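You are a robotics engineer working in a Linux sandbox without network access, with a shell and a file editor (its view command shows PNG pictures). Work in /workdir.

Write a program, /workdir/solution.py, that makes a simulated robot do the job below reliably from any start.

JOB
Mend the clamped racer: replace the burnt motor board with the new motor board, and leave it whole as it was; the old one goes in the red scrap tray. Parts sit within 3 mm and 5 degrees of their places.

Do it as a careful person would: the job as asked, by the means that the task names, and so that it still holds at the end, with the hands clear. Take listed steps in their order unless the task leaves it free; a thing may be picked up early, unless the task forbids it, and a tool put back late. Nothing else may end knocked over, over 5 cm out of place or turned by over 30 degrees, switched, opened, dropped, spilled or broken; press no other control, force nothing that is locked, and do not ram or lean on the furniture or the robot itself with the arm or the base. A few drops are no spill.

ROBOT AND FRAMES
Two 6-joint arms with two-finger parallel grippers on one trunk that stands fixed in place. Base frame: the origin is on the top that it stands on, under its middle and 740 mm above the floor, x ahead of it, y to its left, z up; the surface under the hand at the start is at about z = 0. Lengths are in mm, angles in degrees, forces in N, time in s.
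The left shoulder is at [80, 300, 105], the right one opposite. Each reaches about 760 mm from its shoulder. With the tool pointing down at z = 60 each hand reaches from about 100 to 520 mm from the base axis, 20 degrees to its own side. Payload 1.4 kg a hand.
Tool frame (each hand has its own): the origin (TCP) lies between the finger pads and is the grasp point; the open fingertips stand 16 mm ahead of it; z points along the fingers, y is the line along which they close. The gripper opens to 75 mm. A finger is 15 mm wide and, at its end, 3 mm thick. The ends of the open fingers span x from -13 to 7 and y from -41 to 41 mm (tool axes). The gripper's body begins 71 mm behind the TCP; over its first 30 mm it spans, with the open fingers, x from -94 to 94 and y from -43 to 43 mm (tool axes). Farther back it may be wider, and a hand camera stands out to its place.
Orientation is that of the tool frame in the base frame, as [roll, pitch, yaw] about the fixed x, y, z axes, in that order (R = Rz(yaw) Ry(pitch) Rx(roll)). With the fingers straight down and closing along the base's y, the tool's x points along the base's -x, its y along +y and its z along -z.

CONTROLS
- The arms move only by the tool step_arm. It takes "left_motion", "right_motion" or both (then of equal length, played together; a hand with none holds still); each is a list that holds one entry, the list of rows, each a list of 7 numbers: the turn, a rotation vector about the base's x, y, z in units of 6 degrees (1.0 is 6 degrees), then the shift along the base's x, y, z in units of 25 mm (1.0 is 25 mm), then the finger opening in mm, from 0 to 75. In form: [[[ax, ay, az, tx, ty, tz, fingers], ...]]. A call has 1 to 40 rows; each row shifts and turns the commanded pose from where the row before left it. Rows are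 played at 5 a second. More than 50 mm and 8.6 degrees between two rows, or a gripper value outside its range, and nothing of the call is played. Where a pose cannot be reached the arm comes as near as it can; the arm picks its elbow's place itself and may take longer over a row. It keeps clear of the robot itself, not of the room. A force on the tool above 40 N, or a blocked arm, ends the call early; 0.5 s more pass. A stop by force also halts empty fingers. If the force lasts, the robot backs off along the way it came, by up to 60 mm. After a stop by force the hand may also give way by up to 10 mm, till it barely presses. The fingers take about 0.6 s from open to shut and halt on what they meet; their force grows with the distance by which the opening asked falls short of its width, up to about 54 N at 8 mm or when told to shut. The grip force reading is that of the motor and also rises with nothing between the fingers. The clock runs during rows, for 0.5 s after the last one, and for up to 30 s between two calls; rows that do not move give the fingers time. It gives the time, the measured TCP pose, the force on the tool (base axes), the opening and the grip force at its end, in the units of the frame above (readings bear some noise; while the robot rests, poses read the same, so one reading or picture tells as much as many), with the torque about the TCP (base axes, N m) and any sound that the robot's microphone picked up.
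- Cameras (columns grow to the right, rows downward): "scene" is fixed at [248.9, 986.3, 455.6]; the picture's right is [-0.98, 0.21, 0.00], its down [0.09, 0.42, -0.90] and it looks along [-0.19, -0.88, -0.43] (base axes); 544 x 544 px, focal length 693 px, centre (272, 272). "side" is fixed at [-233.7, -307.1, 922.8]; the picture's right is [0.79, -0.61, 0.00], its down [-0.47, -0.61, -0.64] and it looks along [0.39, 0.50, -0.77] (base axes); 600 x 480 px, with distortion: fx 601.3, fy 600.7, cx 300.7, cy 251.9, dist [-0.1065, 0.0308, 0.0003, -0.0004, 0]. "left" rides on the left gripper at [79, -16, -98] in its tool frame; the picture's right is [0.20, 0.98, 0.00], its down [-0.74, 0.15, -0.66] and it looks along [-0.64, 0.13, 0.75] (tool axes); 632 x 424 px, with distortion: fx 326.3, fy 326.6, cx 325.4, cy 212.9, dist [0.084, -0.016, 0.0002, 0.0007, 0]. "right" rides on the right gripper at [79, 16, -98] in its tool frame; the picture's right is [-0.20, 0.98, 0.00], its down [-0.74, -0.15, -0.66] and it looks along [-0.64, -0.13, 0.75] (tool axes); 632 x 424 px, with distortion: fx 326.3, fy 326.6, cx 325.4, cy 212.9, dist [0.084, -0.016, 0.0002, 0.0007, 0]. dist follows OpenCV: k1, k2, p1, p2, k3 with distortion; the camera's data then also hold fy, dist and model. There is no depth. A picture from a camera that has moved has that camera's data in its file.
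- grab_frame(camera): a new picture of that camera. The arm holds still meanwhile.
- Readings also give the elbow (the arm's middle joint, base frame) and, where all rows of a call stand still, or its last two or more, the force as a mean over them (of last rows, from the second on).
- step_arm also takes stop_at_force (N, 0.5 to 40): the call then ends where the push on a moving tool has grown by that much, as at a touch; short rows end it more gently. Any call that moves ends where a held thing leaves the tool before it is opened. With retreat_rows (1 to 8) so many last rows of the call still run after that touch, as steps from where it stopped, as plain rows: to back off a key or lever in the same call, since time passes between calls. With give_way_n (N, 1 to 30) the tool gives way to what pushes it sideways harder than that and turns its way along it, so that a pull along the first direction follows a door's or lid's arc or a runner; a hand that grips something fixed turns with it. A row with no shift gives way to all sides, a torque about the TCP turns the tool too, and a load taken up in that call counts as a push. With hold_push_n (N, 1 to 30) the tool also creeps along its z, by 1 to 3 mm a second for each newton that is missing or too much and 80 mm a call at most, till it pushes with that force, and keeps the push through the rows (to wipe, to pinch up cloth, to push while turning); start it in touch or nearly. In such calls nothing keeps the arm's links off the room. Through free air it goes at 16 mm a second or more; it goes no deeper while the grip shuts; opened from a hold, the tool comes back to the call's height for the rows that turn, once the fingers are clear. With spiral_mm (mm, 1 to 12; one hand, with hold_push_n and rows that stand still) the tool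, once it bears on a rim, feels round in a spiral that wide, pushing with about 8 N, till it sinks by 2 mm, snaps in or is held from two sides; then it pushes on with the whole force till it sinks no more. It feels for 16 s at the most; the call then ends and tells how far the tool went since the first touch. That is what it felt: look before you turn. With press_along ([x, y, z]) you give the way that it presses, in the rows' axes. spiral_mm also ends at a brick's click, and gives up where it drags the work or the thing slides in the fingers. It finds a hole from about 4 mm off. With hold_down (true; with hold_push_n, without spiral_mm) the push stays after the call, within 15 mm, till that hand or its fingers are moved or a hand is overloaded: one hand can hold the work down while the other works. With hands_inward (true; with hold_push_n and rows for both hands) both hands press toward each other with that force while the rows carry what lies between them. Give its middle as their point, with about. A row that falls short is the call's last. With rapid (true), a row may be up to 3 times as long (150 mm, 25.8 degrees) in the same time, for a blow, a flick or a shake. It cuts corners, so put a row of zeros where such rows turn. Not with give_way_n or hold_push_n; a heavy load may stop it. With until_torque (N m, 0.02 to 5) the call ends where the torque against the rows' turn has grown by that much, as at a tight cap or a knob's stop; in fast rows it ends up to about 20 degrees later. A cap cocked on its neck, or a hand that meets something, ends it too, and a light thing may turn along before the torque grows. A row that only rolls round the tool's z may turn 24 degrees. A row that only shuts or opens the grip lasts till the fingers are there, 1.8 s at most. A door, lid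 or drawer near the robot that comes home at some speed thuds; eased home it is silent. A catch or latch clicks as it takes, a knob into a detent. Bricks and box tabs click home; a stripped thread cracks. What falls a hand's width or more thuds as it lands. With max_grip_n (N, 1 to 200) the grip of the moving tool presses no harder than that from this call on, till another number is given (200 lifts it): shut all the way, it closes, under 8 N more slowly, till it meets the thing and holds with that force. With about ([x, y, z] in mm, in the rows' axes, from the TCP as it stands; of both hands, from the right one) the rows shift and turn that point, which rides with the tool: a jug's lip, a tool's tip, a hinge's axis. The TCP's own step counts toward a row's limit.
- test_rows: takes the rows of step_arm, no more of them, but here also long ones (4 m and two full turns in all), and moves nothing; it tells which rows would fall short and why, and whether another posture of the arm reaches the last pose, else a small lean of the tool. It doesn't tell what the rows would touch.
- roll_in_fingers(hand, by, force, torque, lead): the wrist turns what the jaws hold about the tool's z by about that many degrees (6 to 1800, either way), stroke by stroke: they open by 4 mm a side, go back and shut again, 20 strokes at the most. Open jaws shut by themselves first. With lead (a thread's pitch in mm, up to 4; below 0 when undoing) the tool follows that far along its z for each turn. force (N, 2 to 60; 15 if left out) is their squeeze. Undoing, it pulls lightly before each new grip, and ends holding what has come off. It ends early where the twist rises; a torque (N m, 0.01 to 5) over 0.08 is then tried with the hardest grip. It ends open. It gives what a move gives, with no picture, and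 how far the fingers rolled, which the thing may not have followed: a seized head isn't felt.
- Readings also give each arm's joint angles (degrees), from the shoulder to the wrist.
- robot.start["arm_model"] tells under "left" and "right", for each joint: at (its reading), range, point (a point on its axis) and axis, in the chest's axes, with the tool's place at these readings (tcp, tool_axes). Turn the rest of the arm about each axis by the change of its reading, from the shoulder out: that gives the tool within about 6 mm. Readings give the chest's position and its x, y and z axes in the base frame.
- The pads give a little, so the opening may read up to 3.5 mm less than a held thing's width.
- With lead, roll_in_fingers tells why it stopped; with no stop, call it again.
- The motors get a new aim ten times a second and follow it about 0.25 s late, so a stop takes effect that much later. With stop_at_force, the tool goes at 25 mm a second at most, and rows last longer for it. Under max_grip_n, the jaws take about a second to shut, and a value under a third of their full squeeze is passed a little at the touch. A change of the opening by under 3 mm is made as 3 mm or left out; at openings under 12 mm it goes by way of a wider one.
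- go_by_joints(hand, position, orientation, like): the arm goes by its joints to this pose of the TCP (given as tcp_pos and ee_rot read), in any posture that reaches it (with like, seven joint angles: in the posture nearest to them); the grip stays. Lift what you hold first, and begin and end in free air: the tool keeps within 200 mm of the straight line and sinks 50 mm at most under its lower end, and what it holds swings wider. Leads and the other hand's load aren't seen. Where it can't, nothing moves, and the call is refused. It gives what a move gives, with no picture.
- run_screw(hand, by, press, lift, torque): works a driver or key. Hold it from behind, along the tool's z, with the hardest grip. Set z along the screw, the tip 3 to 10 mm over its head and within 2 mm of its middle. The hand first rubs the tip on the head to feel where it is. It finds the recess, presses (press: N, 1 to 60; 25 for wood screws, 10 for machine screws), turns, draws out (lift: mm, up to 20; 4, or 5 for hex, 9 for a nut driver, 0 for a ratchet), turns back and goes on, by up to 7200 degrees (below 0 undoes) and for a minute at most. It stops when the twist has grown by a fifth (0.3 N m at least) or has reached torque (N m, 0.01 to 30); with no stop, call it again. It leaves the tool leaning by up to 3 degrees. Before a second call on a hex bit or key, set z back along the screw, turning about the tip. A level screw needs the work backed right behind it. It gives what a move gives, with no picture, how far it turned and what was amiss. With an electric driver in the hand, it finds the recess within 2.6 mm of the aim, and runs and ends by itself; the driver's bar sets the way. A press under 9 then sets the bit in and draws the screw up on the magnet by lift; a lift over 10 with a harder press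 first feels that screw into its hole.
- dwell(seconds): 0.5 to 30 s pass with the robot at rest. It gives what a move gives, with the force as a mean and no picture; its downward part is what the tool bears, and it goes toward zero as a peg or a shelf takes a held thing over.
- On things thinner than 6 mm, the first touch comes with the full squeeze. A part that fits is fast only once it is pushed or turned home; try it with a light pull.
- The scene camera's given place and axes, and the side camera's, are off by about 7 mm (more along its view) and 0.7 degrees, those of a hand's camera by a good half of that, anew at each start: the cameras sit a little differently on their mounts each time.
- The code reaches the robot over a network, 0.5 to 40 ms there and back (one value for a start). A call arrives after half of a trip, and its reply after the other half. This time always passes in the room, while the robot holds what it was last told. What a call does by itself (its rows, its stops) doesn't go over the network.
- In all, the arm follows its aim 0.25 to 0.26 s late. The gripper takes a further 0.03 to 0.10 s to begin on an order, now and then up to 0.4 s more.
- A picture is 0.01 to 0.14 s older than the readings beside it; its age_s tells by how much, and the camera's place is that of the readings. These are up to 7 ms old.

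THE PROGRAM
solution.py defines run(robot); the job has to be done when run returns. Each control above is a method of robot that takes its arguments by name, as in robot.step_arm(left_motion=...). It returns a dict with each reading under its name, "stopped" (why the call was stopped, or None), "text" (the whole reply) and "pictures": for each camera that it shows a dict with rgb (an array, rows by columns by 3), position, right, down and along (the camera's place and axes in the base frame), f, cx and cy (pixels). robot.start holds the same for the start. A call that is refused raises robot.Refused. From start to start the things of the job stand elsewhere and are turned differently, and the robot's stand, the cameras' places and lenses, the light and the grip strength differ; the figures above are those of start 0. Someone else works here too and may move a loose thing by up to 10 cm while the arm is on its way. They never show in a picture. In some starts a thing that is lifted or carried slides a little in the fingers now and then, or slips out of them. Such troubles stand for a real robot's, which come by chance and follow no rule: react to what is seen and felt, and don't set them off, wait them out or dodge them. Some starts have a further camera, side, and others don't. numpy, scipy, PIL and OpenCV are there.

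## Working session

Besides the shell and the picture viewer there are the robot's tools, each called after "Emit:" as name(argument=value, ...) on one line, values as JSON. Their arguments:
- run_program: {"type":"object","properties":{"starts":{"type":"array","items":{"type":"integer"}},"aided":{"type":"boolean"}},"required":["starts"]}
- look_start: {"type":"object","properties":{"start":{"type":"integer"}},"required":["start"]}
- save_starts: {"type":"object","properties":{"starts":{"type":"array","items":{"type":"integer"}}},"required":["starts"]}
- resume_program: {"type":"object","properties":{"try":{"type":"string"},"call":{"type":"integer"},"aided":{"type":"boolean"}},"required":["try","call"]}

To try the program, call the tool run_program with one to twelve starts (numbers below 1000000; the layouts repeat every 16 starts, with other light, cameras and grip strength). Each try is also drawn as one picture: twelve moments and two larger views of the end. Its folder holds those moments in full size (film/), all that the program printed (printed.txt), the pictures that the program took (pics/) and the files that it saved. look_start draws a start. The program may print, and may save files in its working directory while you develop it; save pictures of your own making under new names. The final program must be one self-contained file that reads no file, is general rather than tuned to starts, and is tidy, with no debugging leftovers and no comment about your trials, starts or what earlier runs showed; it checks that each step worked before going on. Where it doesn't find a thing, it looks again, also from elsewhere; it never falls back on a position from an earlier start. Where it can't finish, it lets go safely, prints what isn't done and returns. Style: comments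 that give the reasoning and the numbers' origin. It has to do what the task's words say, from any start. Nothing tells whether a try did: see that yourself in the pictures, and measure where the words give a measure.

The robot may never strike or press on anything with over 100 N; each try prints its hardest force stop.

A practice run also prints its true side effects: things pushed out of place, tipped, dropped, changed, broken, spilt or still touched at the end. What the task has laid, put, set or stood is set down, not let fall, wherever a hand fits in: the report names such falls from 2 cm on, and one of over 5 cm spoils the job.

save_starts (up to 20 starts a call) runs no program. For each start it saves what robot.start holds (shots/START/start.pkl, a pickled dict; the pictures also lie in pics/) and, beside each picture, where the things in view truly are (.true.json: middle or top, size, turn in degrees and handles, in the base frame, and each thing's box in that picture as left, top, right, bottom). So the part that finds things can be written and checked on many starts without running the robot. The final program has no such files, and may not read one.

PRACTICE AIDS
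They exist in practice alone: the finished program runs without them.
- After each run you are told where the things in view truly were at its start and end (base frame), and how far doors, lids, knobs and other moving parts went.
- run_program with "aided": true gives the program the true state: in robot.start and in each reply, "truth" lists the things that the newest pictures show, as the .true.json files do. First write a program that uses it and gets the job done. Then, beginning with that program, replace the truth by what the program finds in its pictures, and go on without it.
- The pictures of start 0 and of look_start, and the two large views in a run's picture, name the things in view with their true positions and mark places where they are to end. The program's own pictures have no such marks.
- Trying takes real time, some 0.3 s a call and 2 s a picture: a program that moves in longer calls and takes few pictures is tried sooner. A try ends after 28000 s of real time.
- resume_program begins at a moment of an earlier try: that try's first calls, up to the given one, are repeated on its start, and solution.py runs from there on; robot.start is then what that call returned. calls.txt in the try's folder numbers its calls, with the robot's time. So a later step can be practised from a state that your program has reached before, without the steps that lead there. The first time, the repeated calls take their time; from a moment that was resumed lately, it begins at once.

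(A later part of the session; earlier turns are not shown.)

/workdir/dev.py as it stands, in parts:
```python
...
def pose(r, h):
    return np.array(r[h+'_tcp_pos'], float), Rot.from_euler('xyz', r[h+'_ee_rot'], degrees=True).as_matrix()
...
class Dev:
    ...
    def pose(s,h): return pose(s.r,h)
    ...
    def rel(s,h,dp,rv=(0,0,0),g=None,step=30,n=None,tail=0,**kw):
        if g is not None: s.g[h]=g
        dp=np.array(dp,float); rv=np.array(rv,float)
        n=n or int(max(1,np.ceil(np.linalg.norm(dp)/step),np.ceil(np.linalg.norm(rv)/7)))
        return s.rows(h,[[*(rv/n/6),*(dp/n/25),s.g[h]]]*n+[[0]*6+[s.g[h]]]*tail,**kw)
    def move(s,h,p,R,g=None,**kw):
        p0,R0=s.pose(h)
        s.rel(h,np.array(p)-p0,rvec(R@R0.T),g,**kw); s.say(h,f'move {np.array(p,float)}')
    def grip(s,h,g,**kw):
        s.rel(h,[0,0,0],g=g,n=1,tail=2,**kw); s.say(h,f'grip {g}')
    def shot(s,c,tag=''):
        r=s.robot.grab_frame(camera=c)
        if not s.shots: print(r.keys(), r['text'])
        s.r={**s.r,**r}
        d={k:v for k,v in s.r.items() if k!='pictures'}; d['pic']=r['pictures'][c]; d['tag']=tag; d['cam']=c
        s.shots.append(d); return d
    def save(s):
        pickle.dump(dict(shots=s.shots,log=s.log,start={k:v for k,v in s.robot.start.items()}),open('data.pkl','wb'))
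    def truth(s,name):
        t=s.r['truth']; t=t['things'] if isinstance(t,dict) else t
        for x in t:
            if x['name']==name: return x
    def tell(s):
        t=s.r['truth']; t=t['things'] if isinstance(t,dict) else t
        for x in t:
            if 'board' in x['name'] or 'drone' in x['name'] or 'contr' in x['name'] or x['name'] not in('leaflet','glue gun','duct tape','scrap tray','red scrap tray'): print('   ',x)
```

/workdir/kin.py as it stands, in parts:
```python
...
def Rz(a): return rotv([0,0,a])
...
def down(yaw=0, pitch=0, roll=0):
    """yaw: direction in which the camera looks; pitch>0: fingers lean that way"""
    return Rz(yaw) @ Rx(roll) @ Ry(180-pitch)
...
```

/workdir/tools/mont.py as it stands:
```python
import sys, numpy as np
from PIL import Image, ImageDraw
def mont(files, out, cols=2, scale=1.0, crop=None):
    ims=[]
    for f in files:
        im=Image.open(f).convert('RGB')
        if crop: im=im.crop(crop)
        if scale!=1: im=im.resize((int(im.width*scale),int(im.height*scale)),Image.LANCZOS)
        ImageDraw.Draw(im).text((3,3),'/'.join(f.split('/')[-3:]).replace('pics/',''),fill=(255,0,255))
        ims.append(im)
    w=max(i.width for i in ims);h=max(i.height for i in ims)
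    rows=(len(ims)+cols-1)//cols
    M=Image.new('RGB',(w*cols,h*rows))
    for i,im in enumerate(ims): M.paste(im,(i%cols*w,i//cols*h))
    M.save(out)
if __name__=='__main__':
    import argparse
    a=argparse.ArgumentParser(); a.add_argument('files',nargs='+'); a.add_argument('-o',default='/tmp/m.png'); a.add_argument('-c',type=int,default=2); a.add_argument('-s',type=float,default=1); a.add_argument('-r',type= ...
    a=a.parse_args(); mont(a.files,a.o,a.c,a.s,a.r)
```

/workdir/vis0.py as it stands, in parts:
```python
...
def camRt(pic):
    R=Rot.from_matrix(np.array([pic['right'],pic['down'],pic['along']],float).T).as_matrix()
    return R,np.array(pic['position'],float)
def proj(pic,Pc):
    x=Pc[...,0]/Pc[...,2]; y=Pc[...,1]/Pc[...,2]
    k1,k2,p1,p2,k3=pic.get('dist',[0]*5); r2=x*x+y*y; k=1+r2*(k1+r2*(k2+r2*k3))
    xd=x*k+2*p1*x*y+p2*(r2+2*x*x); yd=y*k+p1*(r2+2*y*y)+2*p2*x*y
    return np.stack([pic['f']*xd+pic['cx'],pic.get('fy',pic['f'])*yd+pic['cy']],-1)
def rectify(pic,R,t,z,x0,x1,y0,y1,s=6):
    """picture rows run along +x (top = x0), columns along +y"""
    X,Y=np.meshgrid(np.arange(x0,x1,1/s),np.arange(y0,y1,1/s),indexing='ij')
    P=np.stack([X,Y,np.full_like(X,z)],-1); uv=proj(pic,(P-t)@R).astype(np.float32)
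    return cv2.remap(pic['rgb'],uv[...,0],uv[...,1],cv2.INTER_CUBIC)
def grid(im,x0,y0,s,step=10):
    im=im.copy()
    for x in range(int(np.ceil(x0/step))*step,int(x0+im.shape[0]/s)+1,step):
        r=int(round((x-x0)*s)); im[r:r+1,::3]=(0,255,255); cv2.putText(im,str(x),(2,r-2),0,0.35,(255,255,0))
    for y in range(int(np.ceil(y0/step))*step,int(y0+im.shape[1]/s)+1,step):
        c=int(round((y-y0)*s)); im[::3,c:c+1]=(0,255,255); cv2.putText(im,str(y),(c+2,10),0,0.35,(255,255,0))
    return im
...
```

View /tmp/m.png

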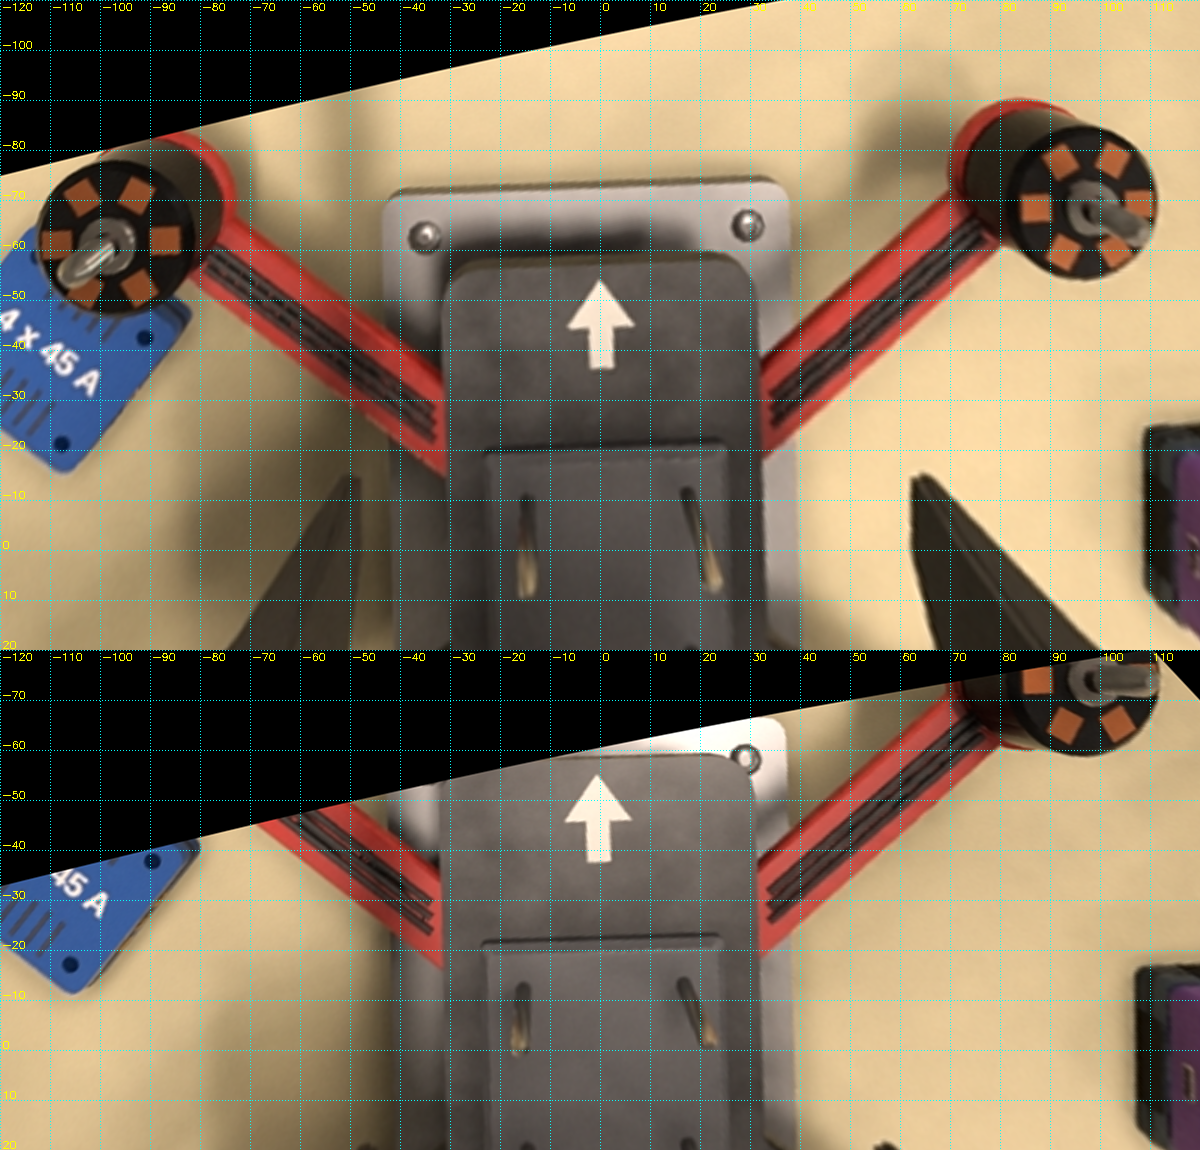

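```bash
cd /workdir; cat > solution.py <<'EOF'
import sys; sys.path.insert(0,'/workdir')
from dev import *
def run(robot):
    d=Dev(robot); d.say=lambda *a:None
    for h,sg in (('left',1),('right',-1)):
        d.move(h,[260,300*sg,130],down())
    d.move('left',[200,420,130],down(60)); d.move('left',[170,530,90],down(70,-15))
    d.move('right',[270,-300,90],down(0,-15))
    for h in ('left','right'):
        for g in (75,60,45,30,15,0):
            d.grip(h,g); d.shot(h,'fing')
        d.grip(h,75)
    d.move('left',[200,420,130],down(60)); d.move('left',[230,250,140],down(0)); d.move('left',[260,80,140],down(0))
    d.move('right',[260,-300,140],down(0))
    d.move('right',[260,-170,130],down(90,40)); d.shot('right','other')
    d.move('left',[260,80,140],down(-90)); d.shot('right','other')
    d.move('left',[260,80,140],down(-45)); d.shot('right','other')
    d.save()
EOF
```

```text
(no output)
```

Emit:
run_program(starts=[8,13,5,3])

```text
start 8: the program ran to its end; ended at 42 s after 41 calls; force stops 0; side effects: none; picture: runs/009_start8/film.png
truly, at the start (base frame, mm): new motor board middle [242.0, -216.0, 5.0], turned 87.0 degrees; drone canopy middle [247.0, 60.0, 58.0], turned -90.0 degrees; red scrap tray top [250.0, 350.0, 4.0], turned -90.0 degrees; scrap tray middle [250.0, 350.0, 13.0], turned -90.0 degrees; leaflet middle [580.0, 153.0, 133.0], turned -98.0 degrees; glue gun middle [615.0, -460.0, 18.0], turned -86.0 degrees; duct tape middle [615.0, 580.0, 24.0], turned -94.0 degrees
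truly, at the end (base frame, mm): new motor board middle [242.0, -216.0, 5.0], turned 87.0 degrees; drone canopy middle [247.0, 60.0, 58.0], turned -90.0 degrees; red scrap tray top [250.0, 350.0, 4.0], turned -90.0 degrees; scrap tray middle [250.0, 350.0, 13.0], turned -90.0 degrees; leaflet middle [580.0, 153.0, 133.0], turned -98.0 degrees
dict_keys(['stopped', 'text', 'taken', 'pictures']) taken

start 13: the program ran to its end; ended at 42 s after 41 calls; force stops 0; side effects: none; picture: runs/009_start13/film.png
truly, at the start (base frame, mm): new motor board middle [348.0, -209.0, 5.0], turned -127.0 degrees; drone canopy middle [247.0, 60.0, 58.0], turned -90.0 degrees; red scrap tray top [250.0, 350.0, 4.0], turned -90.0 degrees; scrap tray middle [250.0, 350.0, 13.0], turned -90.0 degrees; leaflet middle [542.0, 80.0, 133.0], turned -78.0 degrees; glue gun middle [615.0, -460.0, 18.0], turned -86.0 degrees; duct tape middle [615.0, 580.0, 24.0], turned -94.0 degrees
truly, at the end (base frame, mm): new motor board middle [348.0, -209.0, 5.0], turned -127.0 degrees; drone canopy middle [247.0, 60.0, 58.0], turned -90.0 degrees; red scrap tray top [250.0, 350.0, 4.0], turned -90.0 degrees; leaflet middle [542.0, 80.0, 133.0], turned -78.0 degrees; scrap tray middle [250.0, 350.0, 13.0], turned -90.0 degrees
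dict_keys(['stopped', 'text', 'taken', 'pictures']) taken

start 5: the program ran to its end; ended at 42 s after 41 calls; force stops 0; side effects: none; picture: runs/009_start5/film.png
truly, at the start (base frame, mm): new motor board middle [126.0, -192.0, 5.0], turned -30.0 degrees; drone canopy middle [247.0, 60.0, 58.0], turned -90.0 degrees; red scrap tray top [250.0, 350.0, 4.0], turned -90.0 degrees; scrap tray middle [250.0, 350.0, 13.0], turned -90.0 degrees; leaflet middle [505.0, 179.0, 133.0], turned -86.0 degrees; glue gun middle [615.0, -460.0, 18.0], turned -86.0 degrees; duct tape middle [615.0, 580.0, 24.0], turned -94.0 degrees
truly, at the end (base frame, mm): new motor board middle [126.0, -192.0, 5.0], turned -30.0 degrees; drone canopy middle [247.0, 60.0, 58.0], turned -90.0 degrees; red scrap tray top [250.0, 350.0, 4.0], turned -90.0 degrees; leaflet middle [505.0, 179.0, 133.0], turned -86.0 degrees; scrap tray middle [250.0, 350.0, 13.0], turned -90.0 degrees
dict_keys(['stopped', 'text', 'taken', 'pictures']) taken

start 3: the program ran to its end; ended at 41 s after 41 calls; force stops 0; side effects: none; picture: runs/009_start3/film.png
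truly, at the start (base frame, mm): new motor board middle [244.0, -164.0, 5.0], turned 82.0 degrees; drone canopy middle [197.0, 60.0, 58.0], turned -90.0 degrees; red scrap tray top [200.0, 350.0, 4.0], turned -90.0 degrees; leaflet middle [499.0, 157.0, 133.0], turned -109.0 degrees; scrap tray middle [200.0, 350.0, 13.0], turned -90.0 degrees; glue gun middle [565.0, -460.0, 18.0], turned -86.0 degrees; duct tape middle [565.0, 580.0, 24.0], turned -94.0 degrees
truly, at the end (base frame, mm): new motor board middle [244.0, -164.0, 5.0], turned 82.0 degrees; drone canopy middle [197.0, 60.0, 58.0], turned -90.0 degrees; red scrap tray top [200.0, 350.0, 4.0], turned -90.0 degrees; leaflet middle [499.0, 157.0, 133.0], turned -109.0 degrees; scrap tray middle [200.0, 350.0, 13.0], turned -90.0 degrees; glue gun middle [565.0, -460.0, 18.0], turned -86.0 degrees
dict_keys(['stopped', 'text', 'taken', 'pictures']) taken
```

```bash
cd /workdir; F=($(ls runs/009_start8/pics/*.png | grep -v 000_)); python3 tools/mont.py ${F[0]} ${F[3]} ${F[5]} ${F[6]} ${F[12]} ${F[13]} -c 3 -s 1
```

```text
(no output)
```

View /tmp/m.png

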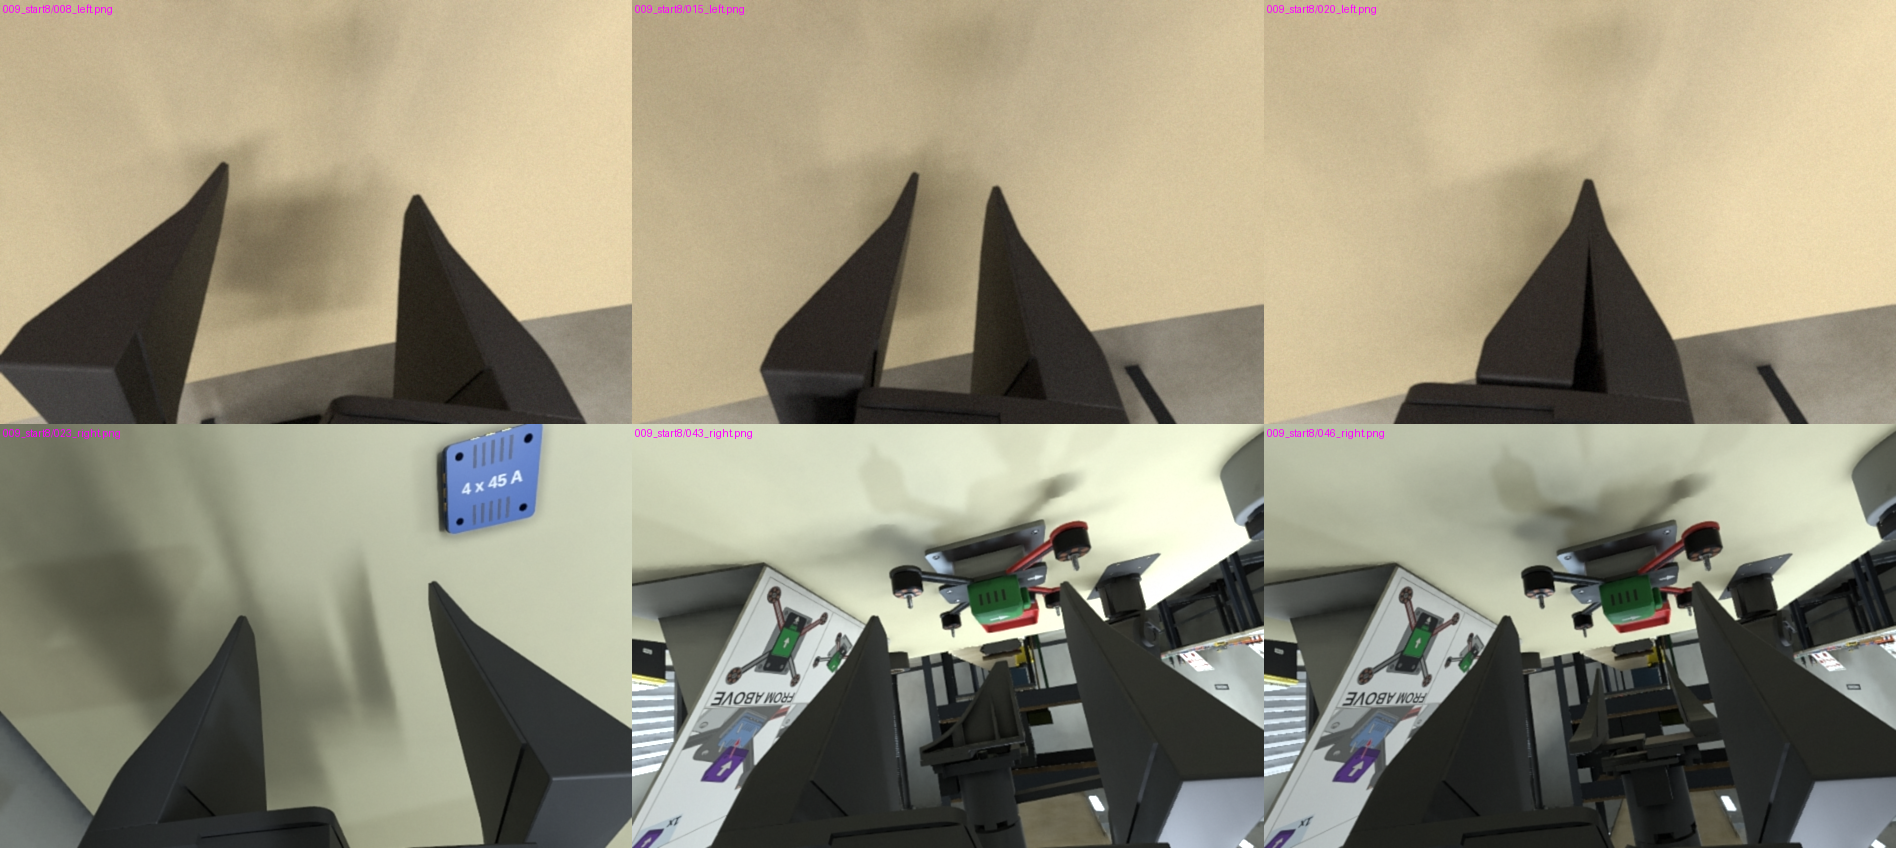

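```bash
cd /workdir; python3 - <<'EOF'
from vis0 import *
from dev import pose
ims=[]
for run,idx in (('009_start3',(12,13,14)),):
  D=pickle.load(open(f'runs/{run}/data.pkl','rb'))
  for i in idx:
    s=D['shots'][i]; pic=s['pic']; R,t=camRt(pic); p,Rt=pose(s,'left')
    sc=3
    Z,X=np.meshgrid(np.arange(-170,40,1/sc),np.arange(-110,110,1/sc),indexing='ij')
    if i==12: P=np.stack([X,np.full_like(X,-40),Z],-1)
    elif i==13: P=np.stack([np.full_like(X,0),X,Z],-1)
    else: P=np.stack([X*.707,X*.707,Z],-1)
    uv=proj(pic,(P@Rt.T+p-t)@R).astype(np.float32)
    im=cv2.remap(pic['rgb'],uv[...,0],uv[...,1],cv2.INTER_CUBIC)
    im=(255*(im/255.)**0.5).astype(np.uint8)
    ims.append(grid(im,-170,-110,sc,20))
save(np.hstack(ims))
EOF
```

```text
(no output)
```

View /tmp/m.png

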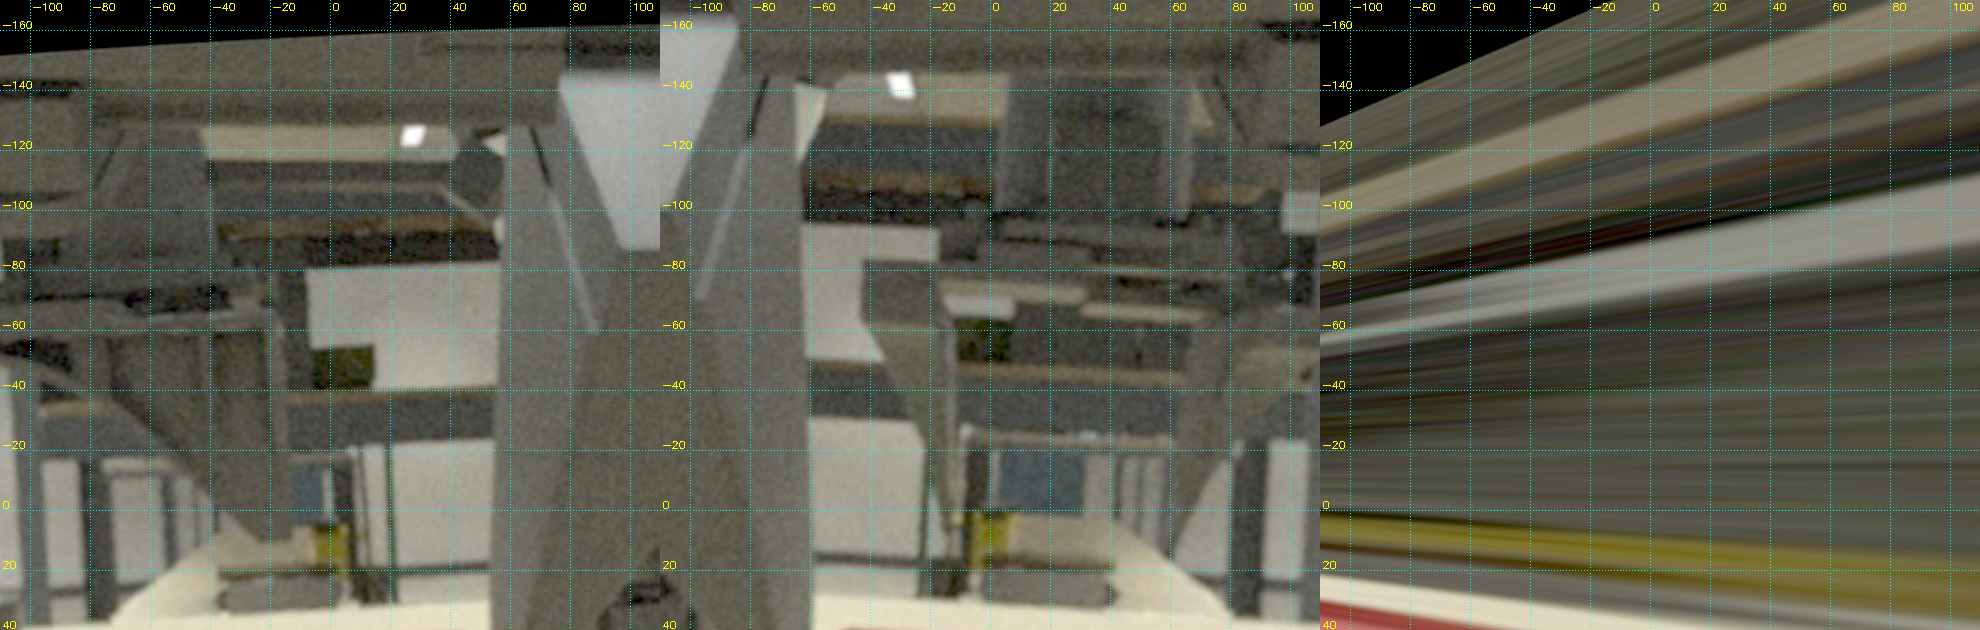

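```bash
cd /workdir; cat > tools/fing.py <<'EOF'
import sys; sys.path.insert(0,'/workdir')
from vis0 import *
from dev import pose
from scipy.ndimage import map_coordinates, gaussian_filter1d
np.set_printoptions(precision=2,suppress=True,linewidth=200)
for run in ('009_start8','009_start13','009_start5','009_start3'):
  D=pickle.load(open(f'runs/{run}/data.pkl','rb'))
  for h,sg in (('left',1),('right',-1)):
    S=[s for s in D['shots'] if s['cam']==h and s['tag']=='fing']
    p,Rt=pose(S[0],h); R,t=camRt(S[0]['pic']); Rc=Rt.T@R; tc=Rt.T@(t-p)
    print(run,h,tc,[s[h+'_finger_gap'] for s in S])
    if run=='009_start8': print(Rc.round(4).tolist())
    out=[]
    for phi in np.arange(30,62,0.25):
      a=np.radians(phi); ty=np.arange(-1.2,1.2,0.001)
      dirs=np.stack([np.full_like(ty,-np.sin(a)),sg*ty,np.full_like(ty,np.cos(a))],-1)
      E=[];G=[]
      for s in S[:4]:
        uv=proj(s['pic'],dirs@Rc); g=s['pic']['rgb'].astype(float).mean(2)
        v=map_coordinates(g,[uv[:,1],uv[:,0]],order=1,mode='nearest'); v=gaussian_filter1d(v,2)
        dark=v<85; e=np.flatnonzero(dark[1:]!=dark[:-1])
        if len(e)!=4: continue
        gr=np.abs(np.gradient(v)); ee=[]
        for k in e:
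          sl=slice(k-10,k+11); w=gr[sl]**2; ee.append((ty[sl]*w).sum()/w.sum())
        E.append(ee); G.append(s[h+'_finger_gap'])
      if len(E)<4: continue
      E=np.array(E);G=np.array(G); row=[phi]
      for k in range(4):
        m,b=np.polyfit(G/2*(-1 if k<2 else 1),E[:,k],1); rho=1/m
        row+= [tc[0]-rho*np.sin(a), b*rho+sg*tc[1], tc[2]+rho*np.cos(a)]
      out.append(row)
    out=np.array(out)
    if len(out):
      for r in out[[0,2,4,8,12,16,24,32,44,56,68,80]] if (run=='009_start8' and len(out)>80) else out[[1]]: print('  ',r[0],r[1:4],r[4:7],r[7:10],r[10:])
EOF
python3 tools/fing.py
```

```text
009_start8 left [ 77.72 -16.3  -98.75] [75.0, 60.0, 45.1, 29.9, 15.0, 0.0]
[[0.203, -0.739, -0.6424], [0.9792, 0.1528, 0.1337], [-0.0006, -0.6561, 0.7546]]
   34.75 [ 3.09 -4.03  8.83] [ 4.03 -1.9   7.46] [ 2.89 -0.94  9.11] [3.96 1.45 7.57]
   35.25 [ 2.93 -4.55  7.07] [ 1.48 -1.42  9.12] [ 1.18 -0.97  9.55] [3.91 1.84 5.68]
   35.75 [ 3.01 -4.89  5.02] [ 0.3  -1.41  8.79] [-0.25 -0.95  9.55] [3.84 2.22 3.88]
   36.75 [ 2.98 -5.54  1.34] [-3.08 -1.44  9.45] [-3.06 -0.97  9.42] [3.87 2.87 0.15]
   37.75 [ 2.72 -6.23 -1.89] [-5.95 -1.42  9.31] [-5.88 -1.04  9.21] [ 3.65  3.64 -3.09]
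   38.75 [ 2.88 -6.78 -5.5 ] [-8.59 -1.4   8.78] [-8.32 -0.97  8.44] [ 3.6   4.26 -6.4 ]
   40.75 [  2.81  -7.91 -11.82] [-12.74  -1.53   6.23] [-11.24  -1.11   4.49] [  3.81   5.26 -12.97]
   42.75 [  2.83  -9.04 -17.74] [-16.64  -1.6    3.33] [-14.41  -1.09   0.92] [  4.17   6.26 -19.19]
   45.75 [  2.7  -12.27 -25.68] [-22.2   -1.71  -1.42] [-19.18  -1.05  -4.36] [  3.74   9.82 -26.68]
   48.75 [  2.75 -15.24 -33.01] [-24.47  -1.57  -9.14] [-23.85  -0.78  -9.68] [  4.07  12.64 -34.17]
   51.75 [  2.95 -17.92 -39.81] [-28.52  -1.72 -15.  ] [-29.11  -0.24 -14.54] [  4.06  15.39 -40.69]
   54.75 [  2.78 -20.5  -45.79] [-34.23  -2.12 -19.64] [-33.71   0.03 -20.01] [  4.16  17.85 -46.77]
009_start8 right [ 78.67  15.95 -97.9 ] [75.0, 60.0, 45.1, 29.9, 15.0, 0.0]
[[-0.2032, -0.7386, -0.6428], [0.9791, -0.1534, -0.1334], [-0.0001, -0.6565, 0.7544]]
   47.0 [  5.17 -16.84 -29.36] [-21.35  -3.87  -4.64] [-21.64  -3.37  -4.36] [  4.23   9.75 -28.49]
009_start13 left [ 78.08 -16.77 -98.88] [75.0, 60.0, 45.1, 29.9, 15.0, 0.0]
   34.5 [ 1.79 -2.73 12.13] [ 0.75  0.2  13.64] [ 0.52  0.64 13.99] [ 1.71  3.42 12.24]
009_start13 right [ 78.94  15.71 -97.86] [75.0, 60.0, 45.1, 29.9, 15.0, 0.0]
009_start5 left [ 77.53 -16.14 -98.92] [74.9, 60.1, 45.0, 29.9, 15.1, 0.0]
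   33.25 [ 8.83 -2.4   5.86] [7.65 0.66 7.66] [7.25 1.07 8.27] [8.33 3.88 6.62]
009_start5 right [ 78.26  15.76 -97.75] [74.9, 60.1, 45.0, 29.9, 15.1, 0.0]
009_start3 left [ 80.   -16.53 -98.38] [74.9, 60.1, 44.9, 30.0, 14.9, 0.0]
   32.0 [12.67 -7.44  9.38] [10.46 -4.2  12.91] [10.71 -4.01 12.51] [11.86 -0.7  10.67]
009_start3 right [ 78.71  16.7  -97.45] [74.9, 60.1, 44.9, 30.0, 14.9, 0.0]
   41.0 [-0.79 -3.   -5.99] [-16.49   4.96  12.06] [-17.61   4.69  13.35] [ 0.73 12.5  -7.75]
```

```bash
cd /workdir; cat > solution.py <<'EOF'
import sys; sys.path.insert(0,'/workdir')
from dev import *
def run(robot):
    d=Dev(robot); h='left'; d.say=lambda *a:None
    def views(tag,c,z,yaws,h='left'):
        for y in yaws:
            d.move(h,[c[0],c[1],z],down(y)); d.shot(h,tag)
    def put(x,y,z):
        d.move(h,[x,y,120],down()); d.move(h,[x,y,z+25],down())
        d.rel(h,[0,0,-40],step=4,stop_at_force=6)
        d.grip(h,75); d.rel(h,[0,0,40]); d.move(h,[x,y,120],down())
    d.move(h,[280,296,140],down())
    views('canopy0',(160,60),130,[0]); views('canopy0',(205,60),120,[0,-50,-100,-150,-70,40,0]); views('canopy0',(205,60),100,[0])
    d.move(h,[205,60,68],down(0)); d.shot(h,'canopy0'); d.grip(h,0); d.rel(h,[0,0,55],step=8); d.shot(h,'canopyheld')
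    put(310,240,30)
    views('canopy',(305,237),80,[0,50,100,40,-20,-60,-110,-50,0]); views('canopy',(280,237),70,[0]); d.move(h,[280,237,130],down())
    views('fc0',(205,60),125,[0]);views('fc0',(205,60),105,[-45,-90,-40,35,0]);  d.move(h,[205,60,77],down());d.move(h,[205,60,75],down()); d.shot(h,'fc0')
    d.grip(h,0); d.rel(h,[0,0,50],step=8); d.shot(h,'fcheld')
    put(230,215,15)
    views('fc',(230,215),100,[0]);views('fc',(230,215),45,[0,40,-30,0]); d.move(h,[230,215,130],down())
    views('burnt0',(205,60),125,[0]);views('burnt0',(205,60),95,[-45,-90,-40,35,0]);  d.move(h,[205,60,67],down());d.move(h,[205,60,65],down()); d.shot(h,'burnt0')
    d.grip(h,0); d.rel(h,[0,0,60],step=8); d.shot(h,'burntheld')
    put(200,350,20)
    views('burnt',(200,350),60,[0]); d.move(h,[200,350,130],down())
    views('bare',(160,60),130,[0]); views('bare',(205,60),120,[0,-50,-100,-150,-70,40,0]); views('bare',(205,60),90,[0,-60,-120,-60,0]); views('bare',(175,60),90,[0])
    d.move(h,[200,300,140],down())
    c=d.truth('new motor board')['centre']; h='right'
    d.move(h,[260,-300,130],down()); d.move(h,[c[0],c[1],130],down(30))
    views('new',c,100,[30],h); views('new',c,60,[30,80,130,60,0,-50],h); views('new',c,40,[0,45],h)
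    d.tell(); d.save()
EOF
```

```text
(no output)
```

Emit:
run_program(starts=[3,1], aided=true)

```text
start 3: the program ran to its end; ended at 166 s after 162 calls; force stops 0; side effects: none; picture: runs/010_start3/film.png
truly, at the start (base frame, mm): new motor board middle [244.0, -164.0, 5.0], turned 82.0 degrees; drone canopy middle [197.0, 60.0, 58.0], turned -90.0 degrees; red scrap tray top [200.0, 350.0, 4.0], turned -90.0 degrees; leaflet middle [499.0, 157.0, 133.0], turned -109.0 degrees; scrap tray middle [200.0, 350.0, 13.0], turned -90.0 degrees; glue gun middle [565.0, -460.0, 18.0], turned -86.0 degrees; duct tape middle [565.0, 580.0, 24.0], turned -94.0 degrees
truly, at the end (base frame, mm): new motor board middle [244.0, -164.0, 5.0], turned 82.0 degrees; flight controller middle [223.0, 220.0, 5.0], turned -90.0 degrees; drone canopy middle [300.0, 242.0, 18.0], turned -90.0 degrees; burnt motor board middle [197.0, 348.0, 9.0], turned -90.0 degrees; red scrap tray top [200.0, 350.0, 4.0], turned -90.0 degrees; scrap tray middle [200.0, 350.0, 13.0], turned -90.0 degrees; leaflet middle [499.0, 157.0, 133.0], turned -109.0 degrees; glue gun middle [565.0, -460.0, 18.0], turned -86.0 degrees
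dict_keys(['stopped', 'text', 'taken', 'truth', 'pictures']) taken
    {'name': 'new motor board', 'centre': [244.0, -164.0, 5.0], 'size': [42.0, 42.0, 10.0], 'yaw': 82.0, 'tilt': 0, 'foot_top_z': [0.0, 10.0]}
    {'name': 'flight controller', 'centre': [223.0, 220.0, 5.0], 'size': [40.0, 40.0, 10.0], 'yaw': -90.0, 'tilt': 0, 'foot_top_z': [0.0, 10.0]}
    {'name': 'drone canopy', 'centre': [300.0, 242.0, 18.0], 'size': [54.0, 70.0, 36.0], 'yaw': -90.0, 'tilt': 0, 'foot_top_z': [0.0, 36.0]}

start 1: the program ran to its end; ended at 169 s after 162 calls; force stops 0; side effects: none; picture: runs/010_start1/film.png
truly, at the start (base frame, mm): new motor board middle [197.0, -140.0, 5.0], turned 102.0 degrees; drone canopy middle [197.0, 60.0, 58.0], turned -90.0 degrees; red scrap tray top [200.0, 350.0, 4.0], turned -90.0 degrees; scrap tray middle [200.0, 350.0, 13.0], turned -90.0 degrees; glue gun middle [565.0, -460.0, 18.0], turned -86.0 degrees; leaflet middle [495.0, 112.0, 133.0], turned -81.0 degrees; duct tape middle [565.0, 580.0, 24.0], turned -94.0 degrees
truly, at the end (base frame, mm): new motor board middle [197.0, -140.0, 5.0], turned 102.0 degrees; flight controller middle [223.0, 221.0, 5.0], turned -89.0 degrees; drone canopy middle [300.0, 241.0, 18.0], turned -90.0 degrees; burnt motor board middle [199.0, 348.0, 9.0], turned -90.0 degrees; red scrap tray top [200.0, 350.0, 4.0], turned -90.0 degrees; scrap tray middle [200.0, 350.0, 13.0], turned -90.0 degrees; leaflet middle [496.0, 112.0, 133.0], turned -81.0 degrees
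dict_keys(['stopped', 'text', 'taken', 'truth', 'pictures']) taken
    {'name': 'new motor board', 'centre': [197.0, -140.0, 5.0], 'size': [42.0, 42.0, 10.0], 'yaw': 102.0, 'tilt': 0, 'foot_top_z': [0.0, 10.0]}
    {'name': 'flight controller', 'centre': [223.0, 221.0, 5.0], 'size': [40.0, 40.0, 10.0], 'yaw': -89.0, 'tilt': 0, 'foot_top_z': [0.0, 10.0]}
    {'name': 'drone canopy', 'centre': [300.0, 241.0, 18.0], 'size': [54.0, 70.0, 36.0], 'yaw': -90.0, 'tilt': 0, 'foot_top_z': [0.0, 36.0]}
```

```bash
cd /workdir; python3 - <<'EOF'
from vis0 import *
from dev import pose
D=pickle.load(open('runs/010_start3/data.pkl','rb'))
print([(i,s['tag']) for i,s in enumerate(D['shots']) if i==0 or s['tag']!=D['shots'][i-1]['tag']])
def tr(s,n):
    t=s['truth']; t=t['things'] if isinstance(t,dict) else t
    return [x for x in t if x['name']==n][0]
ims=[]
S=D['shots']
def first(tag,k): return [s for s in S if s['tag']==tag][k]
for s,n in ((first('new',7),'new motor board'),(first('new',8),'new motor board'),(first('burnt0',5),'burnt motor board'),(first('burnt0',2),'burnt motor board'),(first('fc',1),'flight controller'),(first('fc',3),'flight controller'),(first('canopy',0),'drone canopy'),(first('canopy0',3),'drone canopy')):
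    T=tr(s,n); R,t=camRt(s['pic']); Ro=Rz(T['yaw']+90); c=np.array(T['centre']); c[2]=T['foot_top_z'][1]
    w=36 if 'canopy' not in n else 54; sc=216/w
    ims.append(grid(rectify(s['pic'],Ro.T@R,Ro.T@(t-c),0,-w,w,-w,w,sc),-w,-w,sc))
save(np.vstack([np.hstack(ims[:4]),np.hstack(ims[4:])]))
EOF
```

```text
[(0, 'canopy0'), (10, 'canopyheld'), (11, 'canopy'), (21, 'fc0'), (28, 'fcheld'), (29, 'fc'), (34, 'burnt0'), (41, 'burntheld'), (42, 'burnt'), (43, 'bare'), (57, 'new')]
```

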